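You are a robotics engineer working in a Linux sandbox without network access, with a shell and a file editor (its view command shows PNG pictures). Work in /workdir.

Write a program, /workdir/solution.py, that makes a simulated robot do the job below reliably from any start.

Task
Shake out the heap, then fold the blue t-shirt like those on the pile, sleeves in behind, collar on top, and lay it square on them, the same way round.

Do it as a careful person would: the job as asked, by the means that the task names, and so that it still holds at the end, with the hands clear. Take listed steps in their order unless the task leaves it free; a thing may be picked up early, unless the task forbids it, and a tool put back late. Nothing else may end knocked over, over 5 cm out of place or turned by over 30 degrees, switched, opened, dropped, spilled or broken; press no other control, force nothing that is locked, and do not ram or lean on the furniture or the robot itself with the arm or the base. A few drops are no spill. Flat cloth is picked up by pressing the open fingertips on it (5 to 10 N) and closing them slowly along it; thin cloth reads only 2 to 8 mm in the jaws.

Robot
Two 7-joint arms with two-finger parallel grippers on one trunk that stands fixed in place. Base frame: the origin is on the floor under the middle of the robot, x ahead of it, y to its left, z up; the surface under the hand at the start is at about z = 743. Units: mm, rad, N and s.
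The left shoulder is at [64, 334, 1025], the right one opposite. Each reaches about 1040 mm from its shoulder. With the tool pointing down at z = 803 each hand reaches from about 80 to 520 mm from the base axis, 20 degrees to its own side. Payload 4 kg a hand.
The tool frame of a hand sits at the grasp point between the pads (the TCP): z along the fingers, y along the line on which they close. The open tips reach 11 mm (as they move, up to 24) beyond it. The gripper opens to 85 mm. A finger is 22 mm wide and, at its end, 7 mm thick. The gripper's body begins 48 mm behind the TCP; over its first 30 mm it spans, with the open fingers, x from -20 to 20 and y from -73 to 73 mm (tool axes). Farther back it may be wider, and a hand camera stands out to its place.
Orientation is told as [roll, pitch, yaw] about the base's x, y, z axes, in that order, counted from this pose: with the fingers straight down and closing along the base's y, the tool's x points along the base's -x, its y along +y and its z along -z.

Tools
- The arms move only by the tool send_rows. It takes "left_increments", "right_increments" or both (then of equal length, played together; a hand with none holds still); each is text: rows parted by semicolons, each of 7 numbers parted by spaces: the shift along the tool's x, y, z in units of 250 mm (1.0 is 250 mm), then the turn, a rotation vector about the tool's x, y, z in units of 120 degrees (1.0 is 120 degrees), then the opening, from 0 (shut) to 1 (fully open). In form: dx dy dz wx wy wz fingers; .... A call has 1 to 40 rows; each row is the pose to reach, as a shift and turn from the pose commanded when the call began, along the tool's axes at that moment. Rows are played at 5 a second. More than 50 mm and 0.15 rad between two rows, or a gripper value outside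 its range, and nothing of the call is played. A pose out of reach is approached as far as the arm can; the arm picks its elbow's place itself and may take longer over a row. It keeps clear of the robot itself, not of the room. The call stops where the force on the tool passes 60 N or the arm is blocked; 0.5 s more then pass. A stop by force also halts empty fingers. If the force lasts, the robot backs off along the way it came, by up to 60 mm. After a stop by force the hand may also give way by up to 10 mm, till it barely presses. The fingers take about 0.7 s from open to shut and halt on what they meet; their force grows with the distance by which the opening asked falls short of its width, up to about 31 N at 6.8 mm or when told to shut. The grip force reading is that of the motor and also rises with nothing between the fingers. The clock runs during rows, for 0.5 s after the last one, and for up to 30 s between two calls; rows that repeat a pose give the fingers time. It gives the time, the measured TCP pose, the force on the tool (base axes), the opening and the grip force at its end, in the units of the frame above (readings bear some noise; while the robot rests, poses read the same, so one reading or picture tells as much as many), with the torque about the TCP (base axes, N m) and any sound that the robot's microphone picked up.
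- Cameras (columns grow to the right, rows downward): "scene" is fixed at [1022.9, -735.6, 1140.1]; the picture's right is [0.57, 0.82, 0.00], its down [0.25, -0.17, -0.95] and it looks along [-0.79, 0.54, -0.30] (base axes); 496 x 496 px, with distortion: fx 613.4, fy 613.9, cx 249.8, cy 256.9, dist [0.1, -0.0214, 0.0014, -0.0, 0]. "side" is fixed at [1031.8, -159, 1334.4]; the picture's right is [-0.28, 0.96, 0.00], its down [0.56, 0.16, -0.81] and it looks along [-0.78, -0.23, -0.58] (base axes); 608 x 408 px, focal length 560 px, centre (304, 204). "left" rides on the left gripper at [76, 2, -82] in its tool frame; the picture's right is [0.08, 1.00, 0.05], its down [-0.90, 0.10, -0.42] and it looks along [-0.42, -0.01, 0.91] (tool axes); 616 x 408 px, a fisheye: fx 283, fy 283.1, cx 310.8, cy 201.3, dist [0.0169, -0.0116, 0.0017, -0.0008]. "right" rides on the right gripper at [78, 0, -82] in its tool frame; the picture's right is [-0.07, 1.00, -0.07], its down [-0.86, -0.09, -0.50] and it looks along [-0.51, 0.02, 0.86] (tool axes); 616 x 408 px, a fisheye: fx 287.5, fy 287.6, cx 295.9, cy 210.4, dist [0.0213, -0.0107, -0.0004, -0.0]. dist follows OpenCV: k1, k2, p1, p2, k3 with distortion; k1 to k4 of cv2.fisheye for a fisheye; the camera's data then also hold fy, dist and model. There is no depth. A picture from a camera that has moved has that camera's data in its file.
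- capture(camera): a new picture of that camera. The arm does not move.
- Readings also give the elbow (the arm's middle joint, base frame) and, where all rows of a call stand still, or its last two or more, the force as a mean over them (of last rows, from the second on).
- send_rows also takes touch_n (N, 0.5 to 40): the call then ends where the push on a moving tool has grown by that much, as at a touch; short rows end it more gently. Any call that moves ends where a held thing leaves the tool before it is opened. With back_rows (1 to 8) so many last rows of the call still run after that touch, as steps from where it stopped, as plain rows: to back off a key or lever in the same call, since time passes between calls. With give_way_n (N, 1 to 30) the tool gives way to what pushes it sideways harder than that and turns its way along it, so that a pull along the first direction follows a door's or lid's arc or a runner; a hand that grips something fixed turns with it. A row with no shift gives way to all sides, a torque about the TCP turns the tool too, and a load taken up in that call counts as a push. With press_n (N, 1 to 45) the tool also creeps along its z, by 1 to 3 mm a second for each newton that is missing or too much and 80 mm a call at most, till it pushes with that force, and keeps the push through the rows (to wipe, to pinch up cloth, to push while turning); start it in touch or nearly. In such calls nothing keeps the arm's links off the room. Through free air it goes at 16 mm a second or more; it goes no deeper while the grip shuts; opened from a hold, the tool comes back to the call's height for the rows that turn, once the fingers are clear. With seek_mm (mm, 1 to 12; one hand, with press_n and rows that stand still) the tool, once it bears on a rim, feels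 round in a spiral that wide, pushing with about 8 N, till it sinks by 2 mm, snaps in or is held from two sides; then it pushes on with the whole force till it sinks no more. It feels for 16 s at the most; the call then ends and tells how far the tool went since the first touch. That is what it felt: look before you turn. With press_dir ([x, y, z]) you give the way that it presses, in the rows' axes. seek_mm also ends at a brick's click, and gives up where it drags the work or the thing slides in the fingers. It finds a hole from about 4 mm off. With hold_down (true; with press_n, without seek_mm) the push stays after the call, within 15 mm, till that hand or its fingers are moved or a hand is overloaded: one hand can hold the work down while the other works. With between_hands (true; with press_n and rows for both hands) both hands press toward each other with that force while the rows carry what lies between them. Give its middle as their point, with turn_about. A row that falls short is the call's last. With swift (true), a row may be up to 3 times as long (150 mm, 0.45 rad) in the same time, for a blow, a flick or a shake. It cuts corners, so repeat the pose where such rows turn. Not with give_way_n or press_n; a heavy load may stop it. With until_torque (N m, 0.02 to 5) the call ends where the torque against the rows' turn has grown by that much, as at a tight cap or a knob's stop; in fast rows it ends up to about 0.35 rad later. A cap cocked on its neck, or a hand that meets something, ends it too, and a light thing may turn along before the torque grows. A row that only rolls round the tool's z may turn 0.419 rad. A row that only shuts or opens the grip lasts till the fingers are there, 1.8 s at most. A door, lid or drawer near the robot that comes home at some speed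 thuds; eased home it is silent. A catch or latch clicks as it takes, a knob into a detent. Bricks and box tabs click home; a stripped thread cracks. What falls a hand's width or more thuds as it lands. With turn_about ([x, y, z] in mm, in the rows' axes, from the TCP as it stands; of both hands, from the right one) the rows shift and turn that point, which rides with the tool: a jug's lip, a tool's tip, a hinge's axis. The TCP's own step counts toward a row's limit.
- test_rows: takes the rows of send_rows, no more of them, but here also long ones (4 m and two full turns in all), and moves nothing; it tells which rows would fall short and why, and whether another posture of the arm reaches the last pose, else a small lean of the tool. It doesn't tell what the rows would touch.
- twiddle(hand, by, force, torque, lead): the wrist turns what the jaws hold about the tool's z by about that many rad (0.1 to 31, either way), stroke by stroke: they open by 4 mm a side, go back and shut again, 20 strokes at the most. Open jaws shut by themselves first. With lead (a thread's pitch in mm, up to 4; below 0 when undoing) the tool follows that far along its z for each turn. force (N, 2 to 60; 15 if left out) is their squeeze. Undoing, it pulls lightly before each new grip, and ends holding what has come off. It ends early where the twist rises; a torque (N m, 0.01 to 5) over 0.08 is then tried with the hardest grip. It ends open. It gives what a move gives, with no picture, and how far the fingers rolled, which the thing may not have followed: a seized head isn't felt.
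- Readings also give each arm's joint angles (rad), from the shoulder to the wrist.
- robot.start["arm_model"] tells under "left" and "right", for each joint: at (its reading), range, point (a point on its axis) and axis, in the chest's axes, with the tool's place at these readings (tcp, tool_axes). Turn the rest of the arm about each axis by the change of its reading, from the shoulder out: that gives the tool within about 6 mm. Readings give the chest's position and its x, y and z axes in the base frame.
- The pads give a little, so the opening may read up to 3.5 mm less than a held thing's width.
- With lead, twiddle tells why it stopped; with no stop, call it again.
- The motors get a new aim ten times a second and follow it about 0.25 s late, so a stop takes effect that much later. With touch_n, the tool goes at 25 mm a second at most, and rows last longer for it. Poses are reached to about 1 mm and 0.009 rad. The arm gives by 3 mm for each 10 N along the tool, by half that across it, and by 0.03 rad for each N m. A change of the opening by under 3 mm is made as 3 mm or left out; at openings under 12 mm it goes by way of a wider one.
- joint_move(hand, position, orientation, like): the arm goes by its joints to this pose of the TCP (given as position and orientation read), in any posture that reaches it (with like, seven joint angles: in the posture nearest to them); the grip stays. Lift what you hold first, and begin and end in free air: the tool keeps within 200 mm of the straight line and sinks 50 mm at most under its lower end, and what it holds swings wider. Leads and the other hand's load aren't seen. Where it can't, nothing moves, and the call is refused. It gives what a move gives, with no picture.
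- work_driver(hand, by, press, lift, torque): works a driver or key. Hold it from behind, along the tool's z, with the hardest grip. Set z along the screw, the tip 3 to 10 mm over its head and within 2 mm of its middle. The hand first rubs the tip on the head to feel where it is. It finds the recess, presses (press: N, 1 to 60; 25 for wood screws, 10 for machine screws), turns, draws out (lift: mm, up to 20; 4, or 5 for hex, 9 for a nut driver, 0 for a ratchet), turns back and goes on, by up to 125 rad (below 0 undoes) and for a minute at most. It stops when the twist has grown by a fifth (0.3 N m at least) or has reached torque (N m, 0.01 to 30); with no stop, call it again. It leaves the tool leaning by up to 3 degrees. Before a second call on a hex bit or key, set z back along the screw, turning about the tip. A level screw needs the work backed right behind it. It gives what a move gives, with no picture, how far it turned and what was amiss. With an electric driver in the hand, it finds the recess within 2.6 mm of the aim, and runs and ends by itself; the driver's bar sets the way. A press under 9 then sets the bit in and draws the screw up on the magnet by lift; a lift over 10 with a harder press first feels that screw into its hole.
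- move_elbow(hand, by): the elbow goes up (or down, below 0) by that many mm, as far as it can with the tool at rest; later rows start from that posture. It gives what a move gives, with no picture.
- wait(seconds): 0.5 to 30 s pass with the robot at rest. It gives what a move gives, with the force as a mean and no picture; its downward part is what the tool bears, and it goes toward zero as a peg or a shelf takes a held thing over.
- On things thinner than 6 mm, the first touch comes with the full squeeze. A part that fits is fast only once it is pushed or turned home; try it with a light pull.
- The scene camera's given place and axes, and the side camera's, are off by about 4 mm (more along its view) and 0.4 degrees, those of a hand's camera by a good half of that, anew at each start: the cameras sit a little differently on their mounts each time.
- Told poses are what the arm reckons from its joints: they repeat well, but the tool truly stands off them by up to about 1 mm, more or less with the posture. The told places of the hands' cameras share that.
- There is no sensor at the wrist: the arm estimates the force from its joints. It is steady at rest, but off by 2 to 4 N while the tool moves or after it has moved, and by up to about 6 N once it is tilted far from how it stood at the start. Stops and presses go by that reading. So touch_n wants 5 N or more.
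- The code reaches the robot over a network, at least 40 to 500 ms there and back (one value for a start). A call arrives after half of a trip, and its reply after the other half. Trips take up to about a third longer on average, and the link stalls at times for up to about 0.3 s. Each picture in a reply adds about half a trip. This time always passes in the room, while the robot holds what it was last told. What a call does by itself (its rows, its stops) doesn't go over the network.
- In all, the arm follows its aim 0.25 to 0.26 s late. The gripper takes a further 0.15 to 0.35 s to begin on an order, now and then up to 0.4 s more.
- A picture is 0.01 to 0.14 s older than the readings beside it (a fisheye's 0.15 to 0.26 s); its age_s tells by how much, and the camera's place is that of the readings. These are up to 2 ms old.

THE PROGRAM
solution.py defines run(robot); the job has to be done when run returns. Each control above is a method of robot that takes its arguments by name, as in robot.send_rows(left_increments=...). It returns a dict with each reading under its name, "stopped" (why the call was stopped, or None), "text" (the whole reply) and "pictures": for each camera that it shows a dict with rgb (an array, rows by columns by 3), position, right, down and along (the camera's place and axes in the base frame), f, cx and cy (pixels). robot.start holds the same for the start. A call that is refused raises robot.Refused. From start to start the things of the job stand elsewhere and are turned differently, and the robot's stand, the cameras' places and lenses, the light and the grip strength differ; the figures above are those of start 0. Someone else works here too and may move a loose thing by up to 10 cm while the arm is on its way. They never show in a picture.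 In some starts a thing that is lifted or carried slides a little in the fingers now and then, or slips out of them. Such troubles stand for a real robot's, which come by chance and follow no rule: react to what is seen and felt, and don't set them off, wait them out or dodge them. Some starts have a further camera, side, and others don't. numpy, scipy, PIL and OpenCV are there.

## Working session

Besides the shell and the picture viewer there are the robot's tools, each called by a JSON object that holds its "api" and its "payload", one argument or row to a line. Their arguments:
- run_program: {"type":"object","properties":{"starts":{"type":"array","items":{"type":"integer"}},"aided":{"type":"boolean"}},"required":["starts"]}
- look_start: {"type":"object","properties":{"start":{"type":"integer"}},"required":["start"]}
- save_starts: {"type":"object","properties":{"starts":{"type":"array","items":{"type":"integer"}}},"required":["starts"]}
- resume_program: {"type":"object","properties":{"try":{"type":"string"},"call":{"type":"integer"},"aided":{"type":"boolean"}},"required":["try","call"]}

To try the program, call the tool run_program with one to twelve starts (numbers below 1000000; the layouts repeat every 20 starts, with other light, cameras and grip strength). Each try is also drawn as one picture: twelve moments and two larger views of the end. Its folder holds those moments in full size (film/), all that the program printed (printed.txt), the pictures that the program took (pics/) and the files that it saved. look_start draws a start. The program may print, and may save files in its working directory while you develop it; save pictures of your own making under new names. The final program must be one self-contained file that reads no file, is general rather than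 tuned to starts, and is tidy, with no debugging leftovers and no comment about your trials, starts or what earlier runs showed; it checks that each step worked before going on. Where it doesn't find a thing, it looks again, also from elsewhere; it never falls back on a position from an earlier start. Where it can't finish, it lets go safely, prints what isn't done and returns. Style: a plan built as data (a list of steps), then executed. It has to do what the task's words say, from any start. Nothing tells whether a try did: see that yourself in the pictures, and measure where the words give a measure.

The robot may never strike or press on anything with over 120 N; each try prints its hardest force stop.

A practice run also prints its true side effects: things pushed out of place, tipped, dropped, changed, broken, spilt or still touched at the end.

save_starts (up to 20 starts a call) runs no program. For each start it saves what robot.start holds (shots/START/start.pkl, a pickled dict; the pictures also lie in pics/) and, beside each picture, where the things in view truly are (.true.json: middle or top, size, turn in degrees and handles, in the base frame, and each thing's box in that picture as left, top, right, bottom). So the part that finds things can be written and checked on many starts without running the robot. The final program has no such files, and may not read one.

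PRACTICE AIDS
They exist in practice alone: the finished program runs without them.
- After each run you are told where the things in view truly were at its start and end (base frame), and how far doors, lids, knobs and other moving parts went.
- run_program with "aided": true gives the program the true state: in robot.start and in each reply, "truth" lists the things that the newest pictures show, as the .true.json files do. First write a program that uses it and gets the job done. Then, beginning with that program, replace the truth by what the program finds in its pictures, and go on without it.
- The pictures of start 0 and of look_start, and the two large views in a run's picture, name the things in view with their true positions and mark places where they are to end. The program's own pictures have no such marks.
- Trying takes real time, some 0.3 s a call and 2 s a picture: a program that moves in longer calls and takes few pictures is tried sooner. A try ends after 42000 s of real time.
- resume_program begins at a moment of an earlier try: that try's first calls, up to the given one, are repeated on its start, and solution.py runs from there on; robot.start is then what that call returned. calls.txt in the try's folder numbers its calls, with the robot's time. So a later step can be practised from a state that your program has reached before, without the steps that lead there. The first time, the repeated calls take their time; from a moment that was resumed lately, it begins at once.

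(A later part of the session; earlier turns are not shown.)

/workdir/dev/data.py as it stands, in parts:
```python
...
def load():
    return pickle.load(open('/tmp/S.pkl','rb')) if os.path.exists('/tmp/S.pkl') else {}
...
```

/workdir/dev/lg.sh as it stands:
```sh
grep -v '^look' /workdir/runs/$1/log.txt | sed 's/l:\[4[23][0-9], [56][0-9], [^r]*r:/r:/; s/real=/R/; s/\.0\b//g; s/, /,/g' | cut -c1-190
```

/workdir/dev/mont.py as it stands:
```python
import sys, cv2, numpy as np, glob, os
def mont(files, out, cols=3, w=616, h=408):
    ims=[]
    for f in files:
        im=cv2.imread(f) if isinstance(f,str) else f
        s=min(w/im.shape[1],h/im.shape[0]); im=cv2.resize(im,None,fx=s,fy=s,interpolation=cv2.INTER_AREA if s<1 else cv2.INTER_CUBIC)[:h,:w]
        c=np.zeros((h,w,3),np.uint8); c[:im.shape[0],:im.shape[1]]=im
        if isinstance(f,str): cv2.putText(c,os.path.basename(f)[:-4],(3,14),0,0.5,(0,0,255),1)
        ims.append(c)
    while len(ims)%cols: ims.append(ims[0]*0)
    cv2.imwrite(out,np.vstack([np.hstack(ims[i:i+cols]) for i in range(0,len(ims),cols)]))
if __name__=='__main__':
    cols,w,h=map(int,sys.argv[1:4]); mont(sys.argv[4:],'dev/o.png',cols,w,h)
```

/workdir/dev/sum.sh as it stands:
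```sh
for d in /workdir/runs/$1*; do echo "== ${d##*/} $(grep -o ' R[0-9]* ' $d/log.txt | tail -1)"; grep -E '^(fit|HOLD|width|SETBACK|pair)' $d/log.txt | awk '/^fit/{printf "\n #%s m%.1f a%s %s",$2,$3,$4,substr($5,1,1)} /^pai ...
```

{"api": "run_program", "payload": {
  "starts": [40,41,43,45,46,47,49,50,51,53,54,56],
  "aided": true
}}

```text
start 40: the program ran to its end; ended at 368 s after 183 calls; force stops 0; side effects: none; picture: runs/017_start40/film.png
truly, at the start (base frame, mm): blue t-shirt middle [583.0, -373.0, 770.0], its own corners (two of the hem, then the upper outer ends) [[632.0, -416.0, 744.0], [644.0, -325.0, 744.0], [629.0, -288.0, 744.0], [587.0, -466.0, 744.0]], the middle of its top edge [503.0, -310.0, 744.0], 20% lying open; folded blue t-shirt middle [521.0, -49.0, 782.0], turned -111.0 degrees; folded blue t-shirt middle [527.0, -47.0, 761.0], turned -113.0 degrees; pile board middle [525.0, -48.0, 747.0], turned -112.0 degrees
truly, at the end (base frame, mm): blue t-shirt middle [518.0, -541.0, 757.0], its own corners (two of the hem, then the upper outer ends) [[697.0, -756.0, 744.0], [550.0, -633.0, 744.0], [433.0, -437.0, 744.0], [547.0, -504.0, 744.0]], the middle of its top edge [463.0, -418.0, 764.0], 35% lying open; folded blue t-shirt middle [521.0, -49.0, 782.0], turned -111.0 degrees
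Could not spread the shirt on its front: a move was cut short.
While letting go: a move was cut short.
While letting go: a move was cut short.
While letting go: a move was cut short.
Could not spread the shirt on its front: a move was cut short.
Not done: spread the shirt on its front; fold in the first sleeve; fold in the second sleeve; fold the hem up to the collar; turn the shirt over onto the pile; smooth it and see that it lies square.

start 41: the program ran to its end; ended at 462 s after 198 calls; force stops 0; side effects: none; picture: runs/017_start41/film.png
truly, at the start (base frame, mm): blue t-shirt middle [537.0, -413.0, 763.0], its own corners (two of the hem, then the upper outer ends) [[504.0, -471.0, 737.0], [596.0, -463.0, 737.0], [629.0, -439.0, 736.0], [446.0, -437.0, 736.0]], the middle of its top edge [580.0, -321.0, 737.0], 20% lying open; folded blue t-shirt middle [578.0, -69.0, 774.0], turned -60.0 degrees; folded blue t-shirt middle [583.0, -68.0, 753.0], turned -62.0 degrees; pile board middle [580.0, -65.0, 739.0], turned -61.0 degrees
truly, at the end (base frame, mm): blue t-shirt middle [554.0, -77.0, 805.0], its own corners (two of the hem, then the upper outer ends) [[644.0, -48.0, 817.0], [643.0, -56.0, 802.0], [523.0, -102.0, 811.0], [583.0, -124.0, 813.0]], the middle of its top edge [628.0, -36.0, 810.0], 22% lying open
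Could not smooth it and see that it lies square: the shirt does not lie on the pile.
Not done: smooth it and see that it lies square.

start 43: the program ran to its end; ended at 245 s after 113 calls; force stops 0; side effects: kite tee is still touched; picture: runs/017_start43/film.png
truly, at the start (base frame, mm): blue t-shirt middle [595.0, -310.0, 775.0], its own corners (two of the hem, then the upper outer ends) [[620.0, -249.0, 749.0], [530.0, -268.0, 749.0], [500.0, -295.0, 749.0], [681.0, -275.0, 749.0]], the middle of its top edge [563.0, -406.0, 749.0], 20% lying open; folded blue t-shirt middle [594.0, -33.0, 787.0], turned -54.0 degrees; folded blue t-shirt middle [599.0, -31.0, 765.0], turned -55.0 degrees; pile board middle [596.0, -29.0, 751.0], turned -54.0 degrees
truly, at the end (base frame, mm): blue t-shirt middle [567.0, -593.0, 763.0], its own corners (two of the hem, then the upper outer ends) [[583.0, -634.0, 755.0], [608.0, -789.0, 764.0], [739.0, -654.0, 749.0], [459.0, -385.0, 749.0]], the middle of its top edge [648.0, -489.0, 790.0], 47% lying open; folded blue t-shirt middle [594.0, -33.0, 787.0], turned -54.0 degrees; folded blue t-shirt middle [599.0, -31.0, 765.0], turned -55.0 degrees; pile board middle [596.0, -29.0, 751.0], turned -54.0 degrees
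Could not spread the shirt on its front: the shirt is not in the fingers.
Could not spread the shirt on its front: a move was cut short.
While letting go: a move was cut short.
While letting go: a move was cut short.
While letting go: a move was cut short.
Not done: spread the shirt on its front; fold in the first sleeve; fold in the second sleeve; fold the hem up to the collar; turn the shirt over onto the pile; smooth it and see that it lies square.

start 45: the program ran to its end; ended at 369 s after 174 calls; force stops 0; side effects: none; picture: runs/017_start45/film.png
truly, at the start (base frame, mm): blue t-shirt middle [576.0, -355.0, 760.0], its own corners (two of the hem, then the upper outer ends) [[581.0, -289.0, 734.0], [501.0, -336.0, 734.0], [481.0, -371.0, 733.0], [647.0, -294.0, 733.0]], the middle of its top edge [576.0, -457.0, 734.0], 20% lying open; folded blue t-shirt middle [536.0, -58.0, 771.0], turned -62.0 degrees; folded blue t-shirt middle [542.0, -57.0, 750.0], turned -64.0 degrees; pile board middle [538.0, -54.0, 736.0], turned -63.0 degrees
truly, at the end (base frame, mm): blue t-shirt middle [532.0, -516.0, 749.0], its own corners (two of the hem, then the upper outer ends) [[642.0, -604.0, 734.0], [652.0, -639.0, 744.0], [473.0, -506.0, 733.0], [452.0, -357.0, 741.0]], the middle of its top edge [483.0, -409.0, 739.0], 39% lying open
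Could not fold in the second sleeve: a side is not folded straight.
Could not fold the hem up to the collar: the shirt is not in the fingers.
Not done: fold the hem up to the collar; turn the shirt over onto the pile; smooth it and see that it lies square.

start 46: the program ran to its end; ended at 261 s after 122 calls; force stops 0; side effects: kite tee is still touched; picture: runs/017_start46/film.png
truly, at the start (base frame, mm): blue t-shirt middle [561.0, -424.0, 765.0], its own corners (two of the hem, then the upper outer ends) [[623.0, -402.0, 739.0], [549.0, -348.0, 739.0], [509.0, -343.0, 738.0], [645.0, -465.0, 738.0]], the middle of its top edge [468.0, -464.0, 739.0], 20% lying open; folded blue t-shirt middle [556.0, -69.0, 776.0], turned -103.0 degrees; folded blue t-shirt middle [563.0, -74.0, 755.0], turned -105.0 degrees; pile board middle [561.0, -67.0, 741.0], turned -104.0 degrees
truly, at the end (base frame, mm): blue t-shirt middle [883.0, -626.0, 951.0], its own corners (two of the hem, then the upper outer ends) [[891.0, -621.0, 1194.0], [873.0, -646.0, 1090.0], [890.0, -689.0, 795.0], [888.0, -697.0, 862.0]], the middle of its top edge [839.0, -636.0, 793.0], 11% lying open
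Could not spread the shirt on its front: a move was cut short.
While letting go: a move was cut short.
Could not spread the shirt on its front: a move was cut short.
While letting go: a move was cut short.
While letting go: a move was cut short.
While letting go: a move was cut short.
Not done: spread the shirt on its front; fold in the first sleeve; fold in the second sleeve; fold the hem up to the collar; turn the shirt over onto the pile; smooth it and see that it lies square.

start 47: the program ran to its end; ended at 419 s after 221 calls; force stops 0; side effects: none; picture: runs/017_start47/film.png
truly, at the start (base frame, mm): blue t-shirt middle [618.0, -300.0, 765.0], its own corners (two of the hem, then the upper outer ends) [[662.0, -252.0, 739.0], [571.0, -238.0, 739.0], [534.0, -253.0, 738.0], [711.0, -297.0, 738.0]], the middle of its top edge [554.0, -379.0, 739.0], 20% lying open; folded blue t-shirt middle [574.0, 83.0, 776.0], turned -91.0 degrees; folded blue t-shirt middle [582.0, 79.0, 755.0], turned -92.0 degrees; pile board middle [578.0, 86.0, 741.0], turned -92.0 degrees
truly, at the end (base frame, mm): blue t-shirt middle [613.0, -317.0, 742.0], its own corners (two of the hem, then the upper outer ends) [[742.0, -73.0, 739.0], [881.0, -343.0, 745.0], [657.0, -533.0, 741.0], [453.0, -207.0, 743.0]], the middle of its top edge [446.0, -419.0, 739.0], 91% lying open; folded blue t-shirt middle [574.0, 83.0, 776.0], turned -91.0 degrees; folded blue t-shirt middle [582.0, 79.0, 755.0], turned -92.0 degrees; pile board middle [578.0, 86.0, 741.0], turned -92.0 degrees
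Could not spread the shirt on its front: the shirt does not come to lie flat.
Not done: spread the shirt on its front; fold in the first sleeve; fold in the second sleeve; fold the hem up to the collar; turn the shirt over onto the pile; smooth it and see that it lies square.

start 49: the program ran to its end; ended at 351 s after 148 calls; force stops 0; side effects: none; picture: runs/017_start49/film.png
truly, at the start (base frame, mm): blue t-shirt middle [550.0, -344.0, 771.0], its own corners (two of the hem, then the upper outer ends) [[501.0, -300.0, 745.0], [489.0, -391.0, 745.0], [504.0, -429.0, 744.0], [546.0, -251.0, 744.0]], the middle of its top edge [630.0, -407.0, 745.0], 20% lying open; folded blue t-shirt middle [576.0, -37.0, 782.0], turned -85.0 degrees; folded blue t-shirt middle [585.0, -33.0, 761.0], turned -87.0 degrees; pile board middle [579.0, -34.0, 747.0], turned -86.0 degrees
truly, at the end (base frame, mm): blue t-shirt middle [548.0, -38.0, 809.0], its own corners (two of the hem, then the upper outer ends) [[656.0, -2.0, 817.0], [649.0, -75.0, 803.0], [544.0, -12.0, 798.0], [556.0, -88.0, 827.0]], the middle of its top edge [628.0, -21.0, 803.0], 25% lying open; folded blue t-shirt middle [576.0, -37.0, 782.0], turned -85.0 degrees
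Could not smooth it and see that it lies square: the shirt does not lie on the pile.
Not done: smooth it and see that it lies square.

start 50: the program ran to its end; ended at 725 s after 374 calls; force stops 0; side effects: none; picture: runs/017_start50/film.png
truly, at the start (base frame, mm): blue t-shirt middle [516.0, -454.0, 777.0], its own corners (two of the hem, then the upper outer ends) [[516.0, -519.0, 751.0], [592.0, -468.0, 751.0], [610.0, -431.0, 751.0], [449.0, -519.0, 751.0]], the middle of its top edge [509.0, -352.0, 751.0], 20% lying open; folded blue t-shirt middle [478.0, -99.0, 789.0], turned -97.0 degrees; folded blue t-shirt middle [485.0, -101.0, 767.0], turned -99.0 degrees; pile board middle [482.0, -97.0, 753.0], turned -98.0 degrees
truly, at the end (base frame, mm): blue t-shirt middle [542.0, -477.0, 754.0], its own corners (two of the hem, then the upper outer ends) [[653.0, -245.0, 751.0], [804.0, -483.0, 753.0], [601.0, -691.0, 754.0], [397.0, -347.0, 769.0]], the middle of its top edge [423.0, -580.0, 769.0], 85% lying open
Could not spread the shirt on its front: the shirt is not in the fingers.
Could not spread the shirt on its front: the shirt does not come to lie flat.
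Not done: spread the shirt on its front; fold in the first sleeve; fold in the second sleeve; fold the hem up to the collar; turn the shirt over onto the pile; smooth it and see that it lies square.

start 51: the program ran to its end; ended at 352 s after 169 calls; force stops 0; side effects: none; picture: runs/017_start51/film.png
truly, at the start (base frame, mm): blue t-shirt middle [538.0, -435.0, 767.0], its own corners (two of the hem, then the upper outer ends) [[473.0, -428.0, 741.0], [516.0, -509.0, 741.0], [550.0, -530.0, 740.0], [480.0, -361.0, 740.0]], the middle of its top edge [640.0, -439.0, 741.0], 20% lying open; folded blue t-shirt middle [568.0, -150.0, 778.0], turned -97.0 degrees; folded blue t-shirt middle [576.0, -153.0, 757.0], turned -99.0 degrees; pile board middle [573.0, -148.0, 743.0], turned -98.0 degrees
truly, at the end (base frame, mm): blue t-shirt middle [549.0, -137.0, 804.0], its own corners (two of the hem, then the upper outer ends) [[642.0, -115.0, 809.0], [634.0, -192.0, 808.0], [568.0, -98.0, 800.0], [556.0, -183.0, 814.0]], the middle of its top edge [634.0, -146.0, 797.0], 26% lying open
Could not smooth it and see that it lies square: the shirt does not lie on the pile.
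Not done: smooth it and see that it lies square.

start 53: the program ran to its end; ended at 267 s after 137 calls; force stops 0; side effects: none; picture: runs/017_start53/film.png
truly, at the start (base frame, mm): blue t-shirt middle [502.0, -464.0, 770.0], its own corners (two of the hem, then the upper outer ends) [[513.0, -399.0, 744.0], [430.0, -437.0, 744.0], [406.0, -470.0, 743.0], [579.0, -411.0, 743.0]], the middle of its top edge [491.0, -565.0, 744.0], 20% lying open; folded blue t-shirt middle [505.0, -153.0, 781.0], turned -83.0 degrees; folded blue t-shirt middle [515.0, -144.0, 760.0], turned -85.0 degrees; pile board middle [509.0, -150.0, 746.0], turned -84.0 degrees
truly, at the end (base frame, mm): blue t-shirt middle [457.0, -622.0, 755.0], its own corners (two of the hem, then the upper outer ends) [[455.0, -638.0, 743.0], [343.0, -422.0, 752.0], [371.0, -469.0, 743.0], [602.0, -835.0, 769.0]], the middle of its top edge [487.0, -682.0, 753.0], 40% lying open
Could not spread the shirt on its front: a move was cut short.
While letting go: a move was cut short.
While letting go: a move was cut short.
While letting go: a move was cut short.
Could not spread the shirt on its front: a move was cut short.
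Not done: spread the shirt on its front; fold in the first sleeve; fold in the second sleeve; fold the hem up to the collar; turn the shirt over onto the pile; smooth it and see that it lies square.

start 54: the program ran to its end; ended at 213 s after 115 calls; force stops 0; side effects: none; picture: runs/017_start54/film.png
truly, at the start (base frame, mm): blue t-shirt middle [586.0, -378.0, 772.0], its own corners (two of the hem, then the upper outer ends) [[643.0, -345.0, 746.0], [560.0, -305.0, 746.0], [519.0, -308.0, 745.0], [676.0, -403.0, 745.0]], the middle of its top edge [502.0, -435.0, 746.0], 20% lying open; folded blue t-shirt middle [602.0, -93.0, 784.0], turned -58.0 degrees; folded blue t-shirt middle [607.0, -91.0, 762.0], turned -59.0 degrees; pile board middle [604.0, -88.0, 748.0], turned -58.0 degrees
truly, at the end (base frame, mm): blue t-shirt middle [565.0, -624.0, 758.0], its own corners (two of the hem, then the upper outer ends) [[439.0, -415.0, 748.0], [447.0, -470.0, 763.0], [612.0, -746.0, 748.0], [572.0, -567.0, 745.0]], the middle of its top edge [637.0, -788.0, 746.0], 34% lying open
Could not spread the shirt on its front: a move was cut short.
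While letting go: a move was cut short.
While letting go: a move was cut short.
While letting go: a move was cut short.
Could not spread the shirt on its front: a move was cut short.
While letting go: a move was cut short.
Not done: spread the shirt on its front; fold in the first sleeve; fold in the second sleeve; fold the hem up to the collar; turn the shirt over onto the pile; smooth it and see that it lies square.

start 56: the program ran to its end; ended at 414 s after 215 calls; force stops 0; side effects: none; picture: runs/017_start56/film.png
truly, at the start (base frame, mm): blue t-shirt middle [602.0, -362.0, 768.0], its own corners (two of the hem, then the upper outer ends) [[598.0, -427.0, 742.0], [677.0, -379.0, 742.0], [696.0, -344.0, 741.0], [532.0, -423.0, 741.0]], the middle of its top edge [600.0, -260.0, 742.0], 20% lying open; folded blue t-shirt middle [549.0, -31.0, 780.0], turned -116.0 degrees; folded blue t-shirt middle [554.0, -28.0, 758.0], turned -117.0 degrees; pile board middle [554.0, -30.0, 744.0], turned -116.0 degrees
truly, at the end (base frame, mm): blue t-shirt middle [526.0, -10.0, 808.0], its own corners (two of the hem, then the upper outer ends) [[602.0, -49.0, 798.0], [587.0, -111.0, 810.0], [534.0, 13.0, 798.0], [509.0, -6.0, 825.0]], the middle of its top edge [601.0, -71.0, 804.0], 25% lying open; folded blue t-shirt middle [549.0, -31.0, 780.0], turned -116.0 degrees; folded blue t-shirt middle [554.0, -28.0, 758.0], turned -117.0 degrees
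Could not smooth it and see that it lies square: the shirt does not lie on the pile.
Not done: smooth it and see that it lies square.
```

```bash
cd /workdir; sh dev/sum.sh 017; for s in 40 43 46 53 54; do echo "--- $s"; grep -B6 -A2 -m1 'SETBACK a move' runs/017_start$s/log.txt | cut -c1-330; done
```

```text
== 017_start40  R3376 
 #3 m21.8 a0.30 F >/0 f28 w382 #4 m19.8 a0.50 F >/1 f-89 w288 #5 m6.5 a0.87 F >4/2 f-52 w268 #6 m4.5 a0.93 F >0/3 f-72 w251 #7 m4.1 a0.94 F >trail/ f-72 #8 m21.6 a0.43 F >/0 f33 !short #10 m22.3 a0.38 F >/0 f40 !short
== 017_start41  R3409 
 #3 m21.5 a0.39 F >/0 f21 w424 #4 m22.4 a0.54 T >/1 f51 w254 #5 m5.3 a0.90 F >3/2 f59 w352 #6 m4.8 a0.95 T >1/3 f-48 w271 #7 m4.2 a0.93 T >0/4 f22 w252 #8 m3.4 a0.97 F !pile
== 017_start43  R2696 
 #3 m23.1 a0.28 F >/0 f29 w382 #4 m23.4 a0.45 F >/1 f-91 !fingers #6 m23.0 a0.35 F >/0 f9 w464 #7 m20.3 a0.51 T >/1 f71 !short
== 017_start45  R3335 
 #3 m20.8 a0.32 F >/0 f22 w424 #4 m21.8 a0.41 F >/1 f97 w254 #5 m14.2 a0.66 T >1/2 f26 w225 #6 m12.1 a0.69 T >1/3 f24 w252 #7 m8.2 a0.82 T >2/4 f36 w280 #8 m4.0 a0.96 F !straight !fingers
== 017_start46  R2921 
 #3 m21.6 a0.29 F >/0 f8 w373 #4 m16.2 a0.63 T >3/1 f29 w352 !short #7 m26.4 a0.30 T >trail/ f29 #8 m26.1 a0.33 T >/0 f39 w405 !short
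== 017_start47  R3584 
 #3 m21.6 a0.30 F >/0 f25 w368 #4 m22.0 a0.32 F >/1 f52 w291 #5 m27.2 a0.34 T >/2 f42 w395 #6 m26.3 a0.36 T >/3 f1 w358 #7 m24.0 a0.50 T >/4 f20 w308 #8 m5.9 a0.91 F >3/5 f58 w332 #9 m4.6 a0.94 T >1/6 f-48 w266 #10 m5.0 a0.91 T >0/7 f28 w251 #11 m5.7 a0.90 F >0/8 f27 w251 #12 m3.6 a0.95 F !flat
== 017_start49  R2903 
 #3 m23.4 a0.42 T >/0 f34 w484 #4 m16.0 a0.59 F >/1 f89 w270 #5 m10.2 a0.84 T >2/2 f32 w252 #6 m4.6 a0.95 F !pile
== 017_start50  R4718 
 #3 m23.0 a0.28 F >/0 f39 w423 #4 m19.6 a0.58 T >/1 f53 w344 #5 m5.8 a0.91 F >3/2 f58 w363 #6 m12.1 a0.74 T >1/3 f-28 w283 #7 m5.5 a0.90 T >0/4 f29 w251 #8 m6.1 a0.91 F >0/5 f29 w251 #9 m3.8 a0.94 F >1/6 f27 w278 #10 m7.8 a0.85 T >0/7 f27 !fingers #13 m24.5 a0.32 T >/0 f37 w476 #14 m25.2 a0.34 F >/1 f71 w268 #15 m6.6 a0.89 T >0/2 f21 w251 #16 m5.8 a0.89 F >0/3 f27 w251 #17 m4.8 a0.92 F >1/4 f30 w287 #18 m6.8 a0.83 T >0/5 f28 w251 #19 m9.4 a0.84 F >1/6 f31 w286 #20 m9.8 a0.78 T >1/7 f31 w271 #21 m8.1 a0.83 T >2/8 f34 w263 #22 m8.2 a0.88 F !flat
== 017_start51  R2934 
 #3 m22.3 a0.36 F >/0 f28 w430 #4 m22.6 a0.55 T >/1 f60 w373 #5 m4.1 a0.94 F >1/2 f119 w269 #6 m5.7 a0.92 T >0/3 f26 w251 #7 m3.8 a0.98 F !pile
== 017_start53  R2925 
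 #3 m21.8 a0.27 F >trail/ f0 #4 m23.8 a0.29 F >/0 f35 w366 #5 m18.7 a0.61 F >/1 f-86 w231 #6 m6.7 a0.84 F >0/2 f12 !short #8 m19.0 a0.44 F >/0 f17 w507 !short
== 017_start54  R2356 
 #3 m22.6 a0.30 F >trail/ f0 #4 m22.9 a0.28 F >/0 f25 w472 #5 m20.6 a0.50 F >/1 f83 !short #7 m17.7 a0.42 F >/0 f38 !short
== 017_start56  R3247 
 #3 m21.7 a0.37 F >/0 f30 w443 #4 m23.1 a0.56 T >/1 f65 w364 #5 m13.7 a0.82 F >3/2 f77 w348 #6 m6.7 a0.90 T >1/3 f-42 w299 #7 m3.8 a0.97 T >0/4 f24 w253 #8 m3.7 a0.96 F >0/5 f26 w251 #9 m3.9 a0.97 F !pile
--- 40
pair [ 432.8 -383.5] [ 672.5 -748.4] 33.30 (0.28 -1.13) (0.08 -0.74)
HOLD None 0
room [ 370.  -422.7] 861.95 15.11
  276 R2753 l[433, -384, 776] e1 F-1.7 w50.4 J2.9 r[672, -748, 776] e2 F0.1 w50.0 J-0.3 
  279 R2780 l[433, -384, 741] e4 F2.7 w3.6 J2.9 r[672, -748, 741] e3 F4.6 w4.0 J-0.3 
  283 R2837 l[581, -308, 1202] e70 F-1.1 w3.2 J3.1 r[790, -691, 1202] e37 F0.3 w4.0 J-0.5 clock: 282.6 left_position: [549.1, -305.2, 1161.7] left_orientation: [-0.194, 0.696, 1.894] left_force: [-0.5, -1.8, -1.1] left_torque: [-0.06, -0.28, 0.14] left_gripper_width: 3.2 left_grasp_force: 10.4 left_joint angles: [0.639, 1.045, -
SETBACK a move was cut short
  285 R2867 l[558, -318, 1236] e77 F-0.9 w44.8 J3.1 clock: 284.9 left_position: [550.5, -304.5, 1185.6] left_orientation: [-0.209, 0.731, 1.89] left_force: [-1.1, -1.0, -0.9] left_torque: [-0.17, -0.19, 0.12] left_gripper_width: 44.8 left_grasp_force: 0.1 left_joint angles: [0.642, 1.019, -1.679, 0.557, -1.56, -1.368, 3.063] lef
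  286 R2881 l[559, -316, 1258] e54 F-2.6 w44.8 J3.1 clock: 286.3 left_position: [549.8, -302.0, 1231.4] left_orientation: [-0.239, 0.806, 1.869] left_force: [-1.6, 0.8, -2.6] left_torque: [-0.5, -0.39, 0.03] left_gripper_width: 44.8 left_grasp_force: 0.0 left_joint angles: [0.632, 0.972, -1.693, 0.552, -1.56, -1.337, 3.065] left
--- 43
pair [ 420.5 -413.1] [ 651.  -488.2] 71.95 (0.36 -1.24) (0.00 0.78)
HOLD None 1
room [ 390. -386.] 852.78 19.65
  236 R2584 l[420, -413, 780] e4 F-0.7 w50.4 J3.0 r[651, -488, 780] e3 F0.3 w51.7 J0.8 
  238 R2612 l[420, -413, 745] e2 F3.7 w4.0 J3.0 r[651, -488, 745] e3 F2.6 w4.0 J0.7 
  240 R2634 l[601, -271, 1207] e450 F-0.6 w4.0 J3.1 r[717, -484, 1207] e399 F-1.2 w4.0 J0.7 clock: 239.8 left_position: [437.5, -392.4, 830.6] left_orientation: [-0.108, 0.372, 1.759] left_force: [1.3, 1.2, -0.6] left_torque: [-0.13, 0.2, -0.1] left_gripper_width: 4.0 left_grasp_force: 27.1 left_joint angles: [0.864, 1.45, -1.55
SETBACK a move was cut short
  242 R2669 l[490, -400, 904] e99 F-1.2 w45.1 J3.1 clock: 242.3 left_position: [442.8, -392.4, 842.4] left_orientation: [-0.112, 0.389, 1.761] left_force: [1.2, 0.9, -1.2] left_torque: [-0.12, 0.17, -0.1] left_gripper_width: 45.1 left_grasp_force: 0.1 left_joint angles: [0.852, 1.436, -1.557, 0.572, -1.522, -1.295, 3.06] left_el
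  244 R2683 l[490, -400, 915] e90 F0.3 w45.1 J3.1 clock: 243.6 left_position: [450.4, -391.7, 860.6] left_orientation: [-0.124, 0.407, 1.765] left_force: [0.7, 1.0, 0.3] left_torque: [-0.05, 0.16, -0.08] left_gripper_width: 45.1 left_grasp_force: 0.0 left_joint angles: [0.845, 1.412, -1.557, 0.572, -1.522, -1.299, 3.058] left_el
--- 46
  123 R1135 l[566, -359, 1197] e2 F0.3 w6.4 J3.0 r[733, -665, 1197] e1 F-2.8 w7.2 J1.0 
  125 R1201 r[809, -805, 1197] e138 F-0.9 w7.2 J1.0 stopped in row 4 (right hand): the force on the tool changed by as much as was asked; the 
  126 R1231 l[566, -359, 1197] e4 F0.7 w6.4 J3.0 r[735, -668, 1197] e1 F-1.2 w7.2 J1.0 
  128 R1315 l[566, -359, 1167] e3 F-1.4 w6.4 J2.9 r[735, -668, 1167] e1 F-1.9 w7.2 J1.0 
width 352.33 510
  132 R1407 l[355, -474, 747] e593 F-0.2 w6.4 J3.1 r[524, -783, 747] e597 F-0.7 w7.2 J0.8 clock: 131.7 left_position: [715.2, -258.0, 1192.8] left_orientation: [-0.174, 0.996, 2.068] left_force: [0.2, -0.8, -0.2] left_torque: [-0.16, -0.27, 0.11] left_gripper_width: 6.4 left_grasp_force: 13.2 left_joint angles: [0.431, 1.112, -1
SETBACK a move was cut short
  134 R1473 l[728, -273, 1270] e44 F0.4 w45.6 J3.1 clock: 133.9 left_position: [714.6, -258.0, 1248.5] left_orientation: [-0.23, 1.087, 2.026] left_force: [-3.6, 0.8, 0.4] left_torque: [-0.16, -0.54, 0.22] left_gripper_width: 45.6 left_grasp_force: 0.0 left_joint angles: [0.435, 1.059, -1.669, 0.532, -1.569, -0.97, 3.061] left_e
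  136 R1515 l[727, -273, 1326] e2 F0.9 w45.6 J3.1 
--- 53
pair [ 370.9 -423.4] [ 422.4 -647.7] 12.94 (0.32 -1.27) (0.00 -1.27)
HOLD 0 2
room [ 355. -486.] 885.04 22.21
  171 R1910 l[371, -423, 776] e3 F-0.5 w35.6 J3.0 r[422, -648, 776] e6 F-0.8 w35.6 J-0.1 
  174 R1948 l[371, -423, 741] e4 F1.2 w1.6 J2.9 r[422, -648, 741] e4 F7.8 w5.7 J-0.0 
  177 R2000 l[566, -371, 1202] e323 F-0.7 w1.6 J3.1 r[676, -573, 1202] e326 F-1.0 w2.4 J-0.4 clock: 176.6 left_position: [459.7, -363.7, 916.4] left_orientation: [0.005, 0.387, 1.89] left_force: [-0.3, 1.4, -0.7] left_torque: [-0.44, -0.1, -0.06] left_gripper_width: 1.6 left_grasp_force: 32.3 left_joint angles: [0.815, 1.382, -1
SETBACK a move was cut short
  179 R2032 l[490, -372, 990] e66 F-0.1 w44.8 J3.1 clock: 178.9 left_position: [470.3, -362.1, 951.4] left_orientation: [0.002, 0.436, 1.895] left_force: [0.5, 0.5, -0.1] left_torque: [-0.21, -0.09, -0.05] left_gripper_width: 44.8 left_grasp_force: 0.1 left_joint angles: [0.791, 1.344, -1.829, 0.525, -1.429, -1.461, 3.065] left_
  180 R2049 l[490, -371, 1027] e22 F-1.9 w44.8 J3.1 clock: 180.3 left_position: [481.6, -358.9, 1030.3] left_orientation: [-0.026, 0.529, 1.897] left_force: [-1.1, 1.3, -1.9] left_torque: [-0.27, -0.26, 0.12] left_gripper_width: 44.8 left_grasp_force: 0.0 left_joint angles: [0.773, 1.244, -1.833, 0.52, -1.445, -1.457, 3.065] lef
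--- 54
pair [ 371.7 -447.5] [ 628.1 -475.1] 83.84 (0.40 -1.08) (0.00 0.81)
HOLD None 1
room [ 370.  -445.3] 876.74 14.30
  129 R1400 l[372, -447, 778] e1 F-0.9 w49.2 J2.7 r[628, -475, 778] e1 F0.2 w50.0 J0.6 
  132 R1454 l[372, -447, 743] e2 F2.6 w3.7 J2.7 r[628, -475, 743] e4 F6.6 w4.4 J0.6 
  134 R1503 l[581, -330, 1204] e398 F-0.7 w3.7 J3.1 r[704, -557, 1204] e364 F0.2 w4.4 J0.5 clock: 134.1 left_position: [426.5, -405.7, 868.7] left_orientation: [-0.194, 0.382, 1.704] left_force: [-1.4, 2.2, -0.7] left_torque: [-0.38, -0.31, 0.09] left_gripper_width: 3.7 left_grasp_force: 8.6 left_joint angles: [0.922, 1.389, -1.
SETBACK a move was cut short
  136 R1543 l[490, -414, 942] e103 F0.2 w45.1 J3.1 clock: 135.9 left_position: [433.2, -405.6, 881.6] left_orientation: [-0.204, 0.396, 1.707] left_force: [-0.7, 2.4, 0.2] left_torque: [-0.33, -0.23, 0.04] left_gripper_width: 45.1 left_grasp_force: 0.0 left_joint angles: [0.916, 1.363, -1.452, 0.534, -1.56, -1.302, 3.067] left_e
  137 R1568 l[490, -413, 952] e84 F1.7 w45.1 J3.1 clock: 137.0 left_position: [445.3, -404.1, 907.2] left_orientation: [-0.22, 0.438, 1.7] left_force: [-1.0, 2.5, 1.7] left_torque: [-0.19, -0.14, 0.06] left_gripper_width: 45.1 left_grasp_force: 0.1 left_joint angles: [0.883, 1.332, -1.457, 0.571, -1.559, -1.285, 3.06] left_elbow
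```

```bash
cd /workdir; for s in 40 41 43 45 46 47 49 50 51 53 54 56; do echo "$s: $(grep -o ' l\[[^]]*\] e[0-9]* F[^ ]* w[^ ]* J[^ ]*' runs/017_start$s/log.txt | sed 's/.*J//' | head -70 | uniq | tr '\n' ' ')"; done; head -3 runs/017_start46/log.txt; python3 - <<'E'
import pickle,numpy as np
for n in range(20):
    s=pickle.load(open(f'shots/{n}/start.pkl','rb')); print(n,s['left_position'],s['left_joint angles'],s['right_position'],s['right_joint angles'])
print(s['arm_model']['left']['range'])
E
```

```text
40: 0.2 0.5 0.6 0.7 1.2 1.3 2.4 2.8 1.0 0.9 0.7 2.1 2.9 1.5 1.4 1.2 2.2 2.4 2.3 0.6 2.1 2.9 3.1 2.3 
41: 0.2 0.6 0.7 0.4 0.3 0.2 0.3 0.7 0.4 0.0 0.7 1.1 1.0 0.7 0.1 0.3 -1.1 -1.0 -1.3 -1.4 0.1 0.0 -0.2 -0.5 0.1 
43: 0.3 0.4 0.5 0.6 2.2 2.1 2.6 2.3 2.2 0.7 2.9 3.0 2.6 2.9 2.8 2.7 2.6 1.7 1.8 2.3 3.0 3.1 
45: 0.2 0.3 0.8 0.9 0.4 -0.2 1.4 1.0 0.4 -0.6 -0.2 -0.1 -0.4 0.4 -0.4 -0.1 -0.0 -0.4 0.4 0.5 0.4 0.5 0.1 0.4 
46: 0.2 0.9 0.1 0.7 0.9 2.6 3.0 2.9 3.1 2.2 2.4 3.0 2.9 3.1 
47: 0.1 -0.1 0.1 -0.2 -0.3 0.1 -0.8 0.0 -0.3 0.1 -0.7 -0.1 -0.4 0.1 -0.5 -0.8 0.1 0.8 0.7 0.3 0.1 
49: 0.2 0.5 0.7 0.4 0.3 0.1 1.4 1.5 1.1 0.3 0.2 0.3 0.2 0.3 0.0 -0.0 0.3 0.0 -0.0 0.3 0.1 1.5 1.7 1.4 0.3 
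50: 0.2 -0.4 0.2 0.3 -0.1 0.2 0.5 1.0 0.7 0.2 0.5 0.6 1.0 0.6 0.2 -0.7 -1.1 0.2 0.3 0.2 0.0 -0.0 0.3 
51: 0.1 0.3 0.4 -0.1 0.2 0.9 0.5 0.2 -0.3 1.6 1.4 1.3 0.2 0.5 0.6 0.2 0.1 0.3 0.4 
53: 0.2 0.9 1.1 0.8 0.7 0.8 1.4 1.6 2.6 2.8 2.7 1.0 0.9 0.7 2.4 3.0 2.9 3.1 2.3 2.9 2.8 3.1 2.3 
54: 0.2 0.7 0.6 0.7 1.2 1.3 2.4 2.7 3.1 2.3 2.6 2.5 3.1 2.3 
56: 0.3 0.4 0.6 0.4 0.3 -0.3 0.7 0.8 0.5 0.4 0.3 0.4 1.3 1.0 0.1 0.4 -0.8 -1.1 0.1 0.2 0.1 -0.1 -0.2 -0.3 0.1 
STEP find the pile and the table
  6 R4 l[464, 293, 1043] e0 F0.8 w85.2 J0.2 r[423, -721, 1073] e1 F-0.3 w85.2 J0.1 
  9 R7 l[464, 293, 1043] e0 F0.5 w85.2 J0.2 r[411, -421, 1073] e0 F-1.6 w85.2 J0.0 
0 [533.8, -103.0, 1008.9] [0.784, 0.894, 0.173, 0.581, -0.134, 1.672, 2.452] [483.7, -576.5, 1009.8] [-0.148, 0.499, 0.621, 1.393, -0.29, 1.34, -2.368]
1 [538.8, -69.7, 1065.1] [0.686, 0.859, -0.033, 0.471, 0.026, 1.81, 2.44] [354.1, -549.4, 995.0] [-0.332, 0.197, 0.379, 1.822, -0.08, 1.138, -2.407]
2 [375.6, -29.7, 1029.4] [0.969, 0.419, 0.187, 1.381, -0.077, 1.347, 2.36] [394.5, -512.7, 995.9] [-0.007, 0.248, 0.625, 1.784, -0.157, 1.161, -2.463]
3 [376.3, -0.2, 1005.5] [0.524, 0.424, -0.419, 1.492, 0.176, 1.262, 2.178] [396.6, -534.5, 1114.9] [-0.145, 0.197, 0.515, 1.436, -0.098, 1.534, -2.484]
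4 [375.5, -20.7, 1038.2] [0.949, 0.4, 0.176, 1.382, -0.072, 1.367, 2.368] [509.4, -553.5, 996.2] [-0.04, 0.557, 0.719, 1.381, -0.365, 1.34, -2.375]
5 [375.0, -28.6, 1083.4] [0.918, 0.396, 0.115, 1.237, -0.045, 1.508, 2.334] [474.7, -510.6, 1057.2] [0.049, 0.384, 0.693, 1.417, -0.244, 1.426, -2.499]
6 [454.8, -63.9, 1104.3] [0.782, 0.628, 0.003, 0.787, -0.003, 1.726, 2.361] [510.2, -562.2, 1014.7] [-0.084, 0.546, 0.684, 1.319, -0.34, 1.393, -2.386]
7 [541.6, -44.3, 1080.7] [0.658, 0.81, -0.002, 0.52, 0.002, 1.812, 2.482] [392.6, -537.6, 1104.1] [-0.159, 0.195, 0.508, 1.473, -0.094, 1.499, -2.475]
8 [376.0, -12.8, 1034.8] [0.859, 0.387, 0.054, 1.407, -0.021, 1.347, 2.337] [404.8, -551.7, 1108.0] [-0.155, 0.243, 0.56, 1.408, -0.129, 1.527, -2.433]
9 [375.6, -6.4, 1054.4] [0.846, 0.368, 0.049, 1.372, -0.016, 1.403, 2.342] [401.4, -614.5, 1049.3] [-0.539, 0.33, 0.225, 1.452, -0.073, 1.368, -2.372]
10 [454.9, -65.0, 1116.4] [0.787, 0.639, 0.009, 0.728, -0.003, 1.775, 2.36] [463.8, -592.0, 1020.9] [-0.239, 0.457, 0.536, 1.398, -0.232, 1.351, -2.36]
11 [541.9, -38.9, 1072.9] [0.641, 0.791, -0.04, 0.585, 0.03, 1.768, 2.478] [412.9, -616.4, 1038.8] [-0.529, 0.36, 0.229, 1.443, -0.082, 1.347, -2.379]
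12 [374.5, -31.7, 1013.0] [0.89, 0.431, 0.061, 1.412, -0.026, 1.3, 2.314] [438.7, -449.0, 1090.5] [0.527, 0.309, 1.148, 1.513, -0.281, 1.499, -2.52]
13 [375.6, -1.8, 1029.3] [0.843, 0.374, 0.054, 1.447, -0.021, 1.325, 2.353] [425.2, -510.9, 1094.0] [0.14, 0.267, 0.812, 1.464, -0.194, 1.491, -2.471]
14 [375.4, -24.8, 1042.6] [0.953, 0.405, 0.175, 1.36, -0.073, 1.384, 2.365] [328.2, -482.7, 1101.9] [-0.504, -0.01, 0.016, 1.689, 0.0, 1.461, -2.621]
15 [376.4, -23.5, 1102.9] [0.878, 0.387, 0.063, 1.189, -0.023, 1.566, 2.316] [466.6, -591.0, 1016.5] [-0.291, 0.454, 0.445, 1.401, -0.195, 1.33, -2.4]
16 [375.9, -19.2, 1037.5] [0.572, 0.433, -0.408, 1.37, 0.171, 1.372, 2.161] [431.9, -505.9, 1108.0] [-0.005, 0.25, 0.593, 1.405, -0.14, 1.529, -2.552]
17 [373.9, -37.8, 1006.3] [0.731, 0.459, -0.204, 1.403, 0.093, 1.29, 2.203] [354.4, -540.3, 1027.5] [-0.262, 0.155, 0.426, 1.763, -0.068, 1.239, -2.436]
18 [376.4, -7.8, 1027.1] [0.852, 0.384, 0.054, 1.438, -0.021, 1.319, 2.346] [406.4, -572.0, 1036.1] [-0.3, 0.295, 0.422, 1.562, -0.124, 1.311, -2.403]
19 [375.3, -26.6, 1108.3] [0.853, 0.393, 0.016, 1.164, -0.005, 1.583, 2.302] [505.4, -592.2, 1039.6] [-0.257, 0.531, 0.494, 1.211, -0.243, 1.456, -2.423]
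[[-3.05433, 3.05433], [-2.19911, 2.19911], [-3.05433, 3.05433], [0.03491, 2.53073], [-3.05433, 3.05433], [-2.04204, 2.04204], [-3.05433, 3.05433]]
```

```bash
cd /workdir; python3 - <<'E'
import pickle,sys,glob; sys.path.insert(0,'dev')
from mont import mont
import cv2
ims=[]
for s in (41,49,51,56):
    f=sorted(glob.glob(f'runs/017_start{s}/top*.pkl'))[0]
    cams=pickle.load(open(f,'rb'))[0]
    for c in cams: ims.append(c['rgb'][...,::-1].copy())
    ims.append(cv2.imread(sorted(glob.glob(f'runs/017_start{s}/pics/*scene.png'))[-1]))
mont(ims,'dev/o.png',3,616,408)
E
```

```text
(no output)
```

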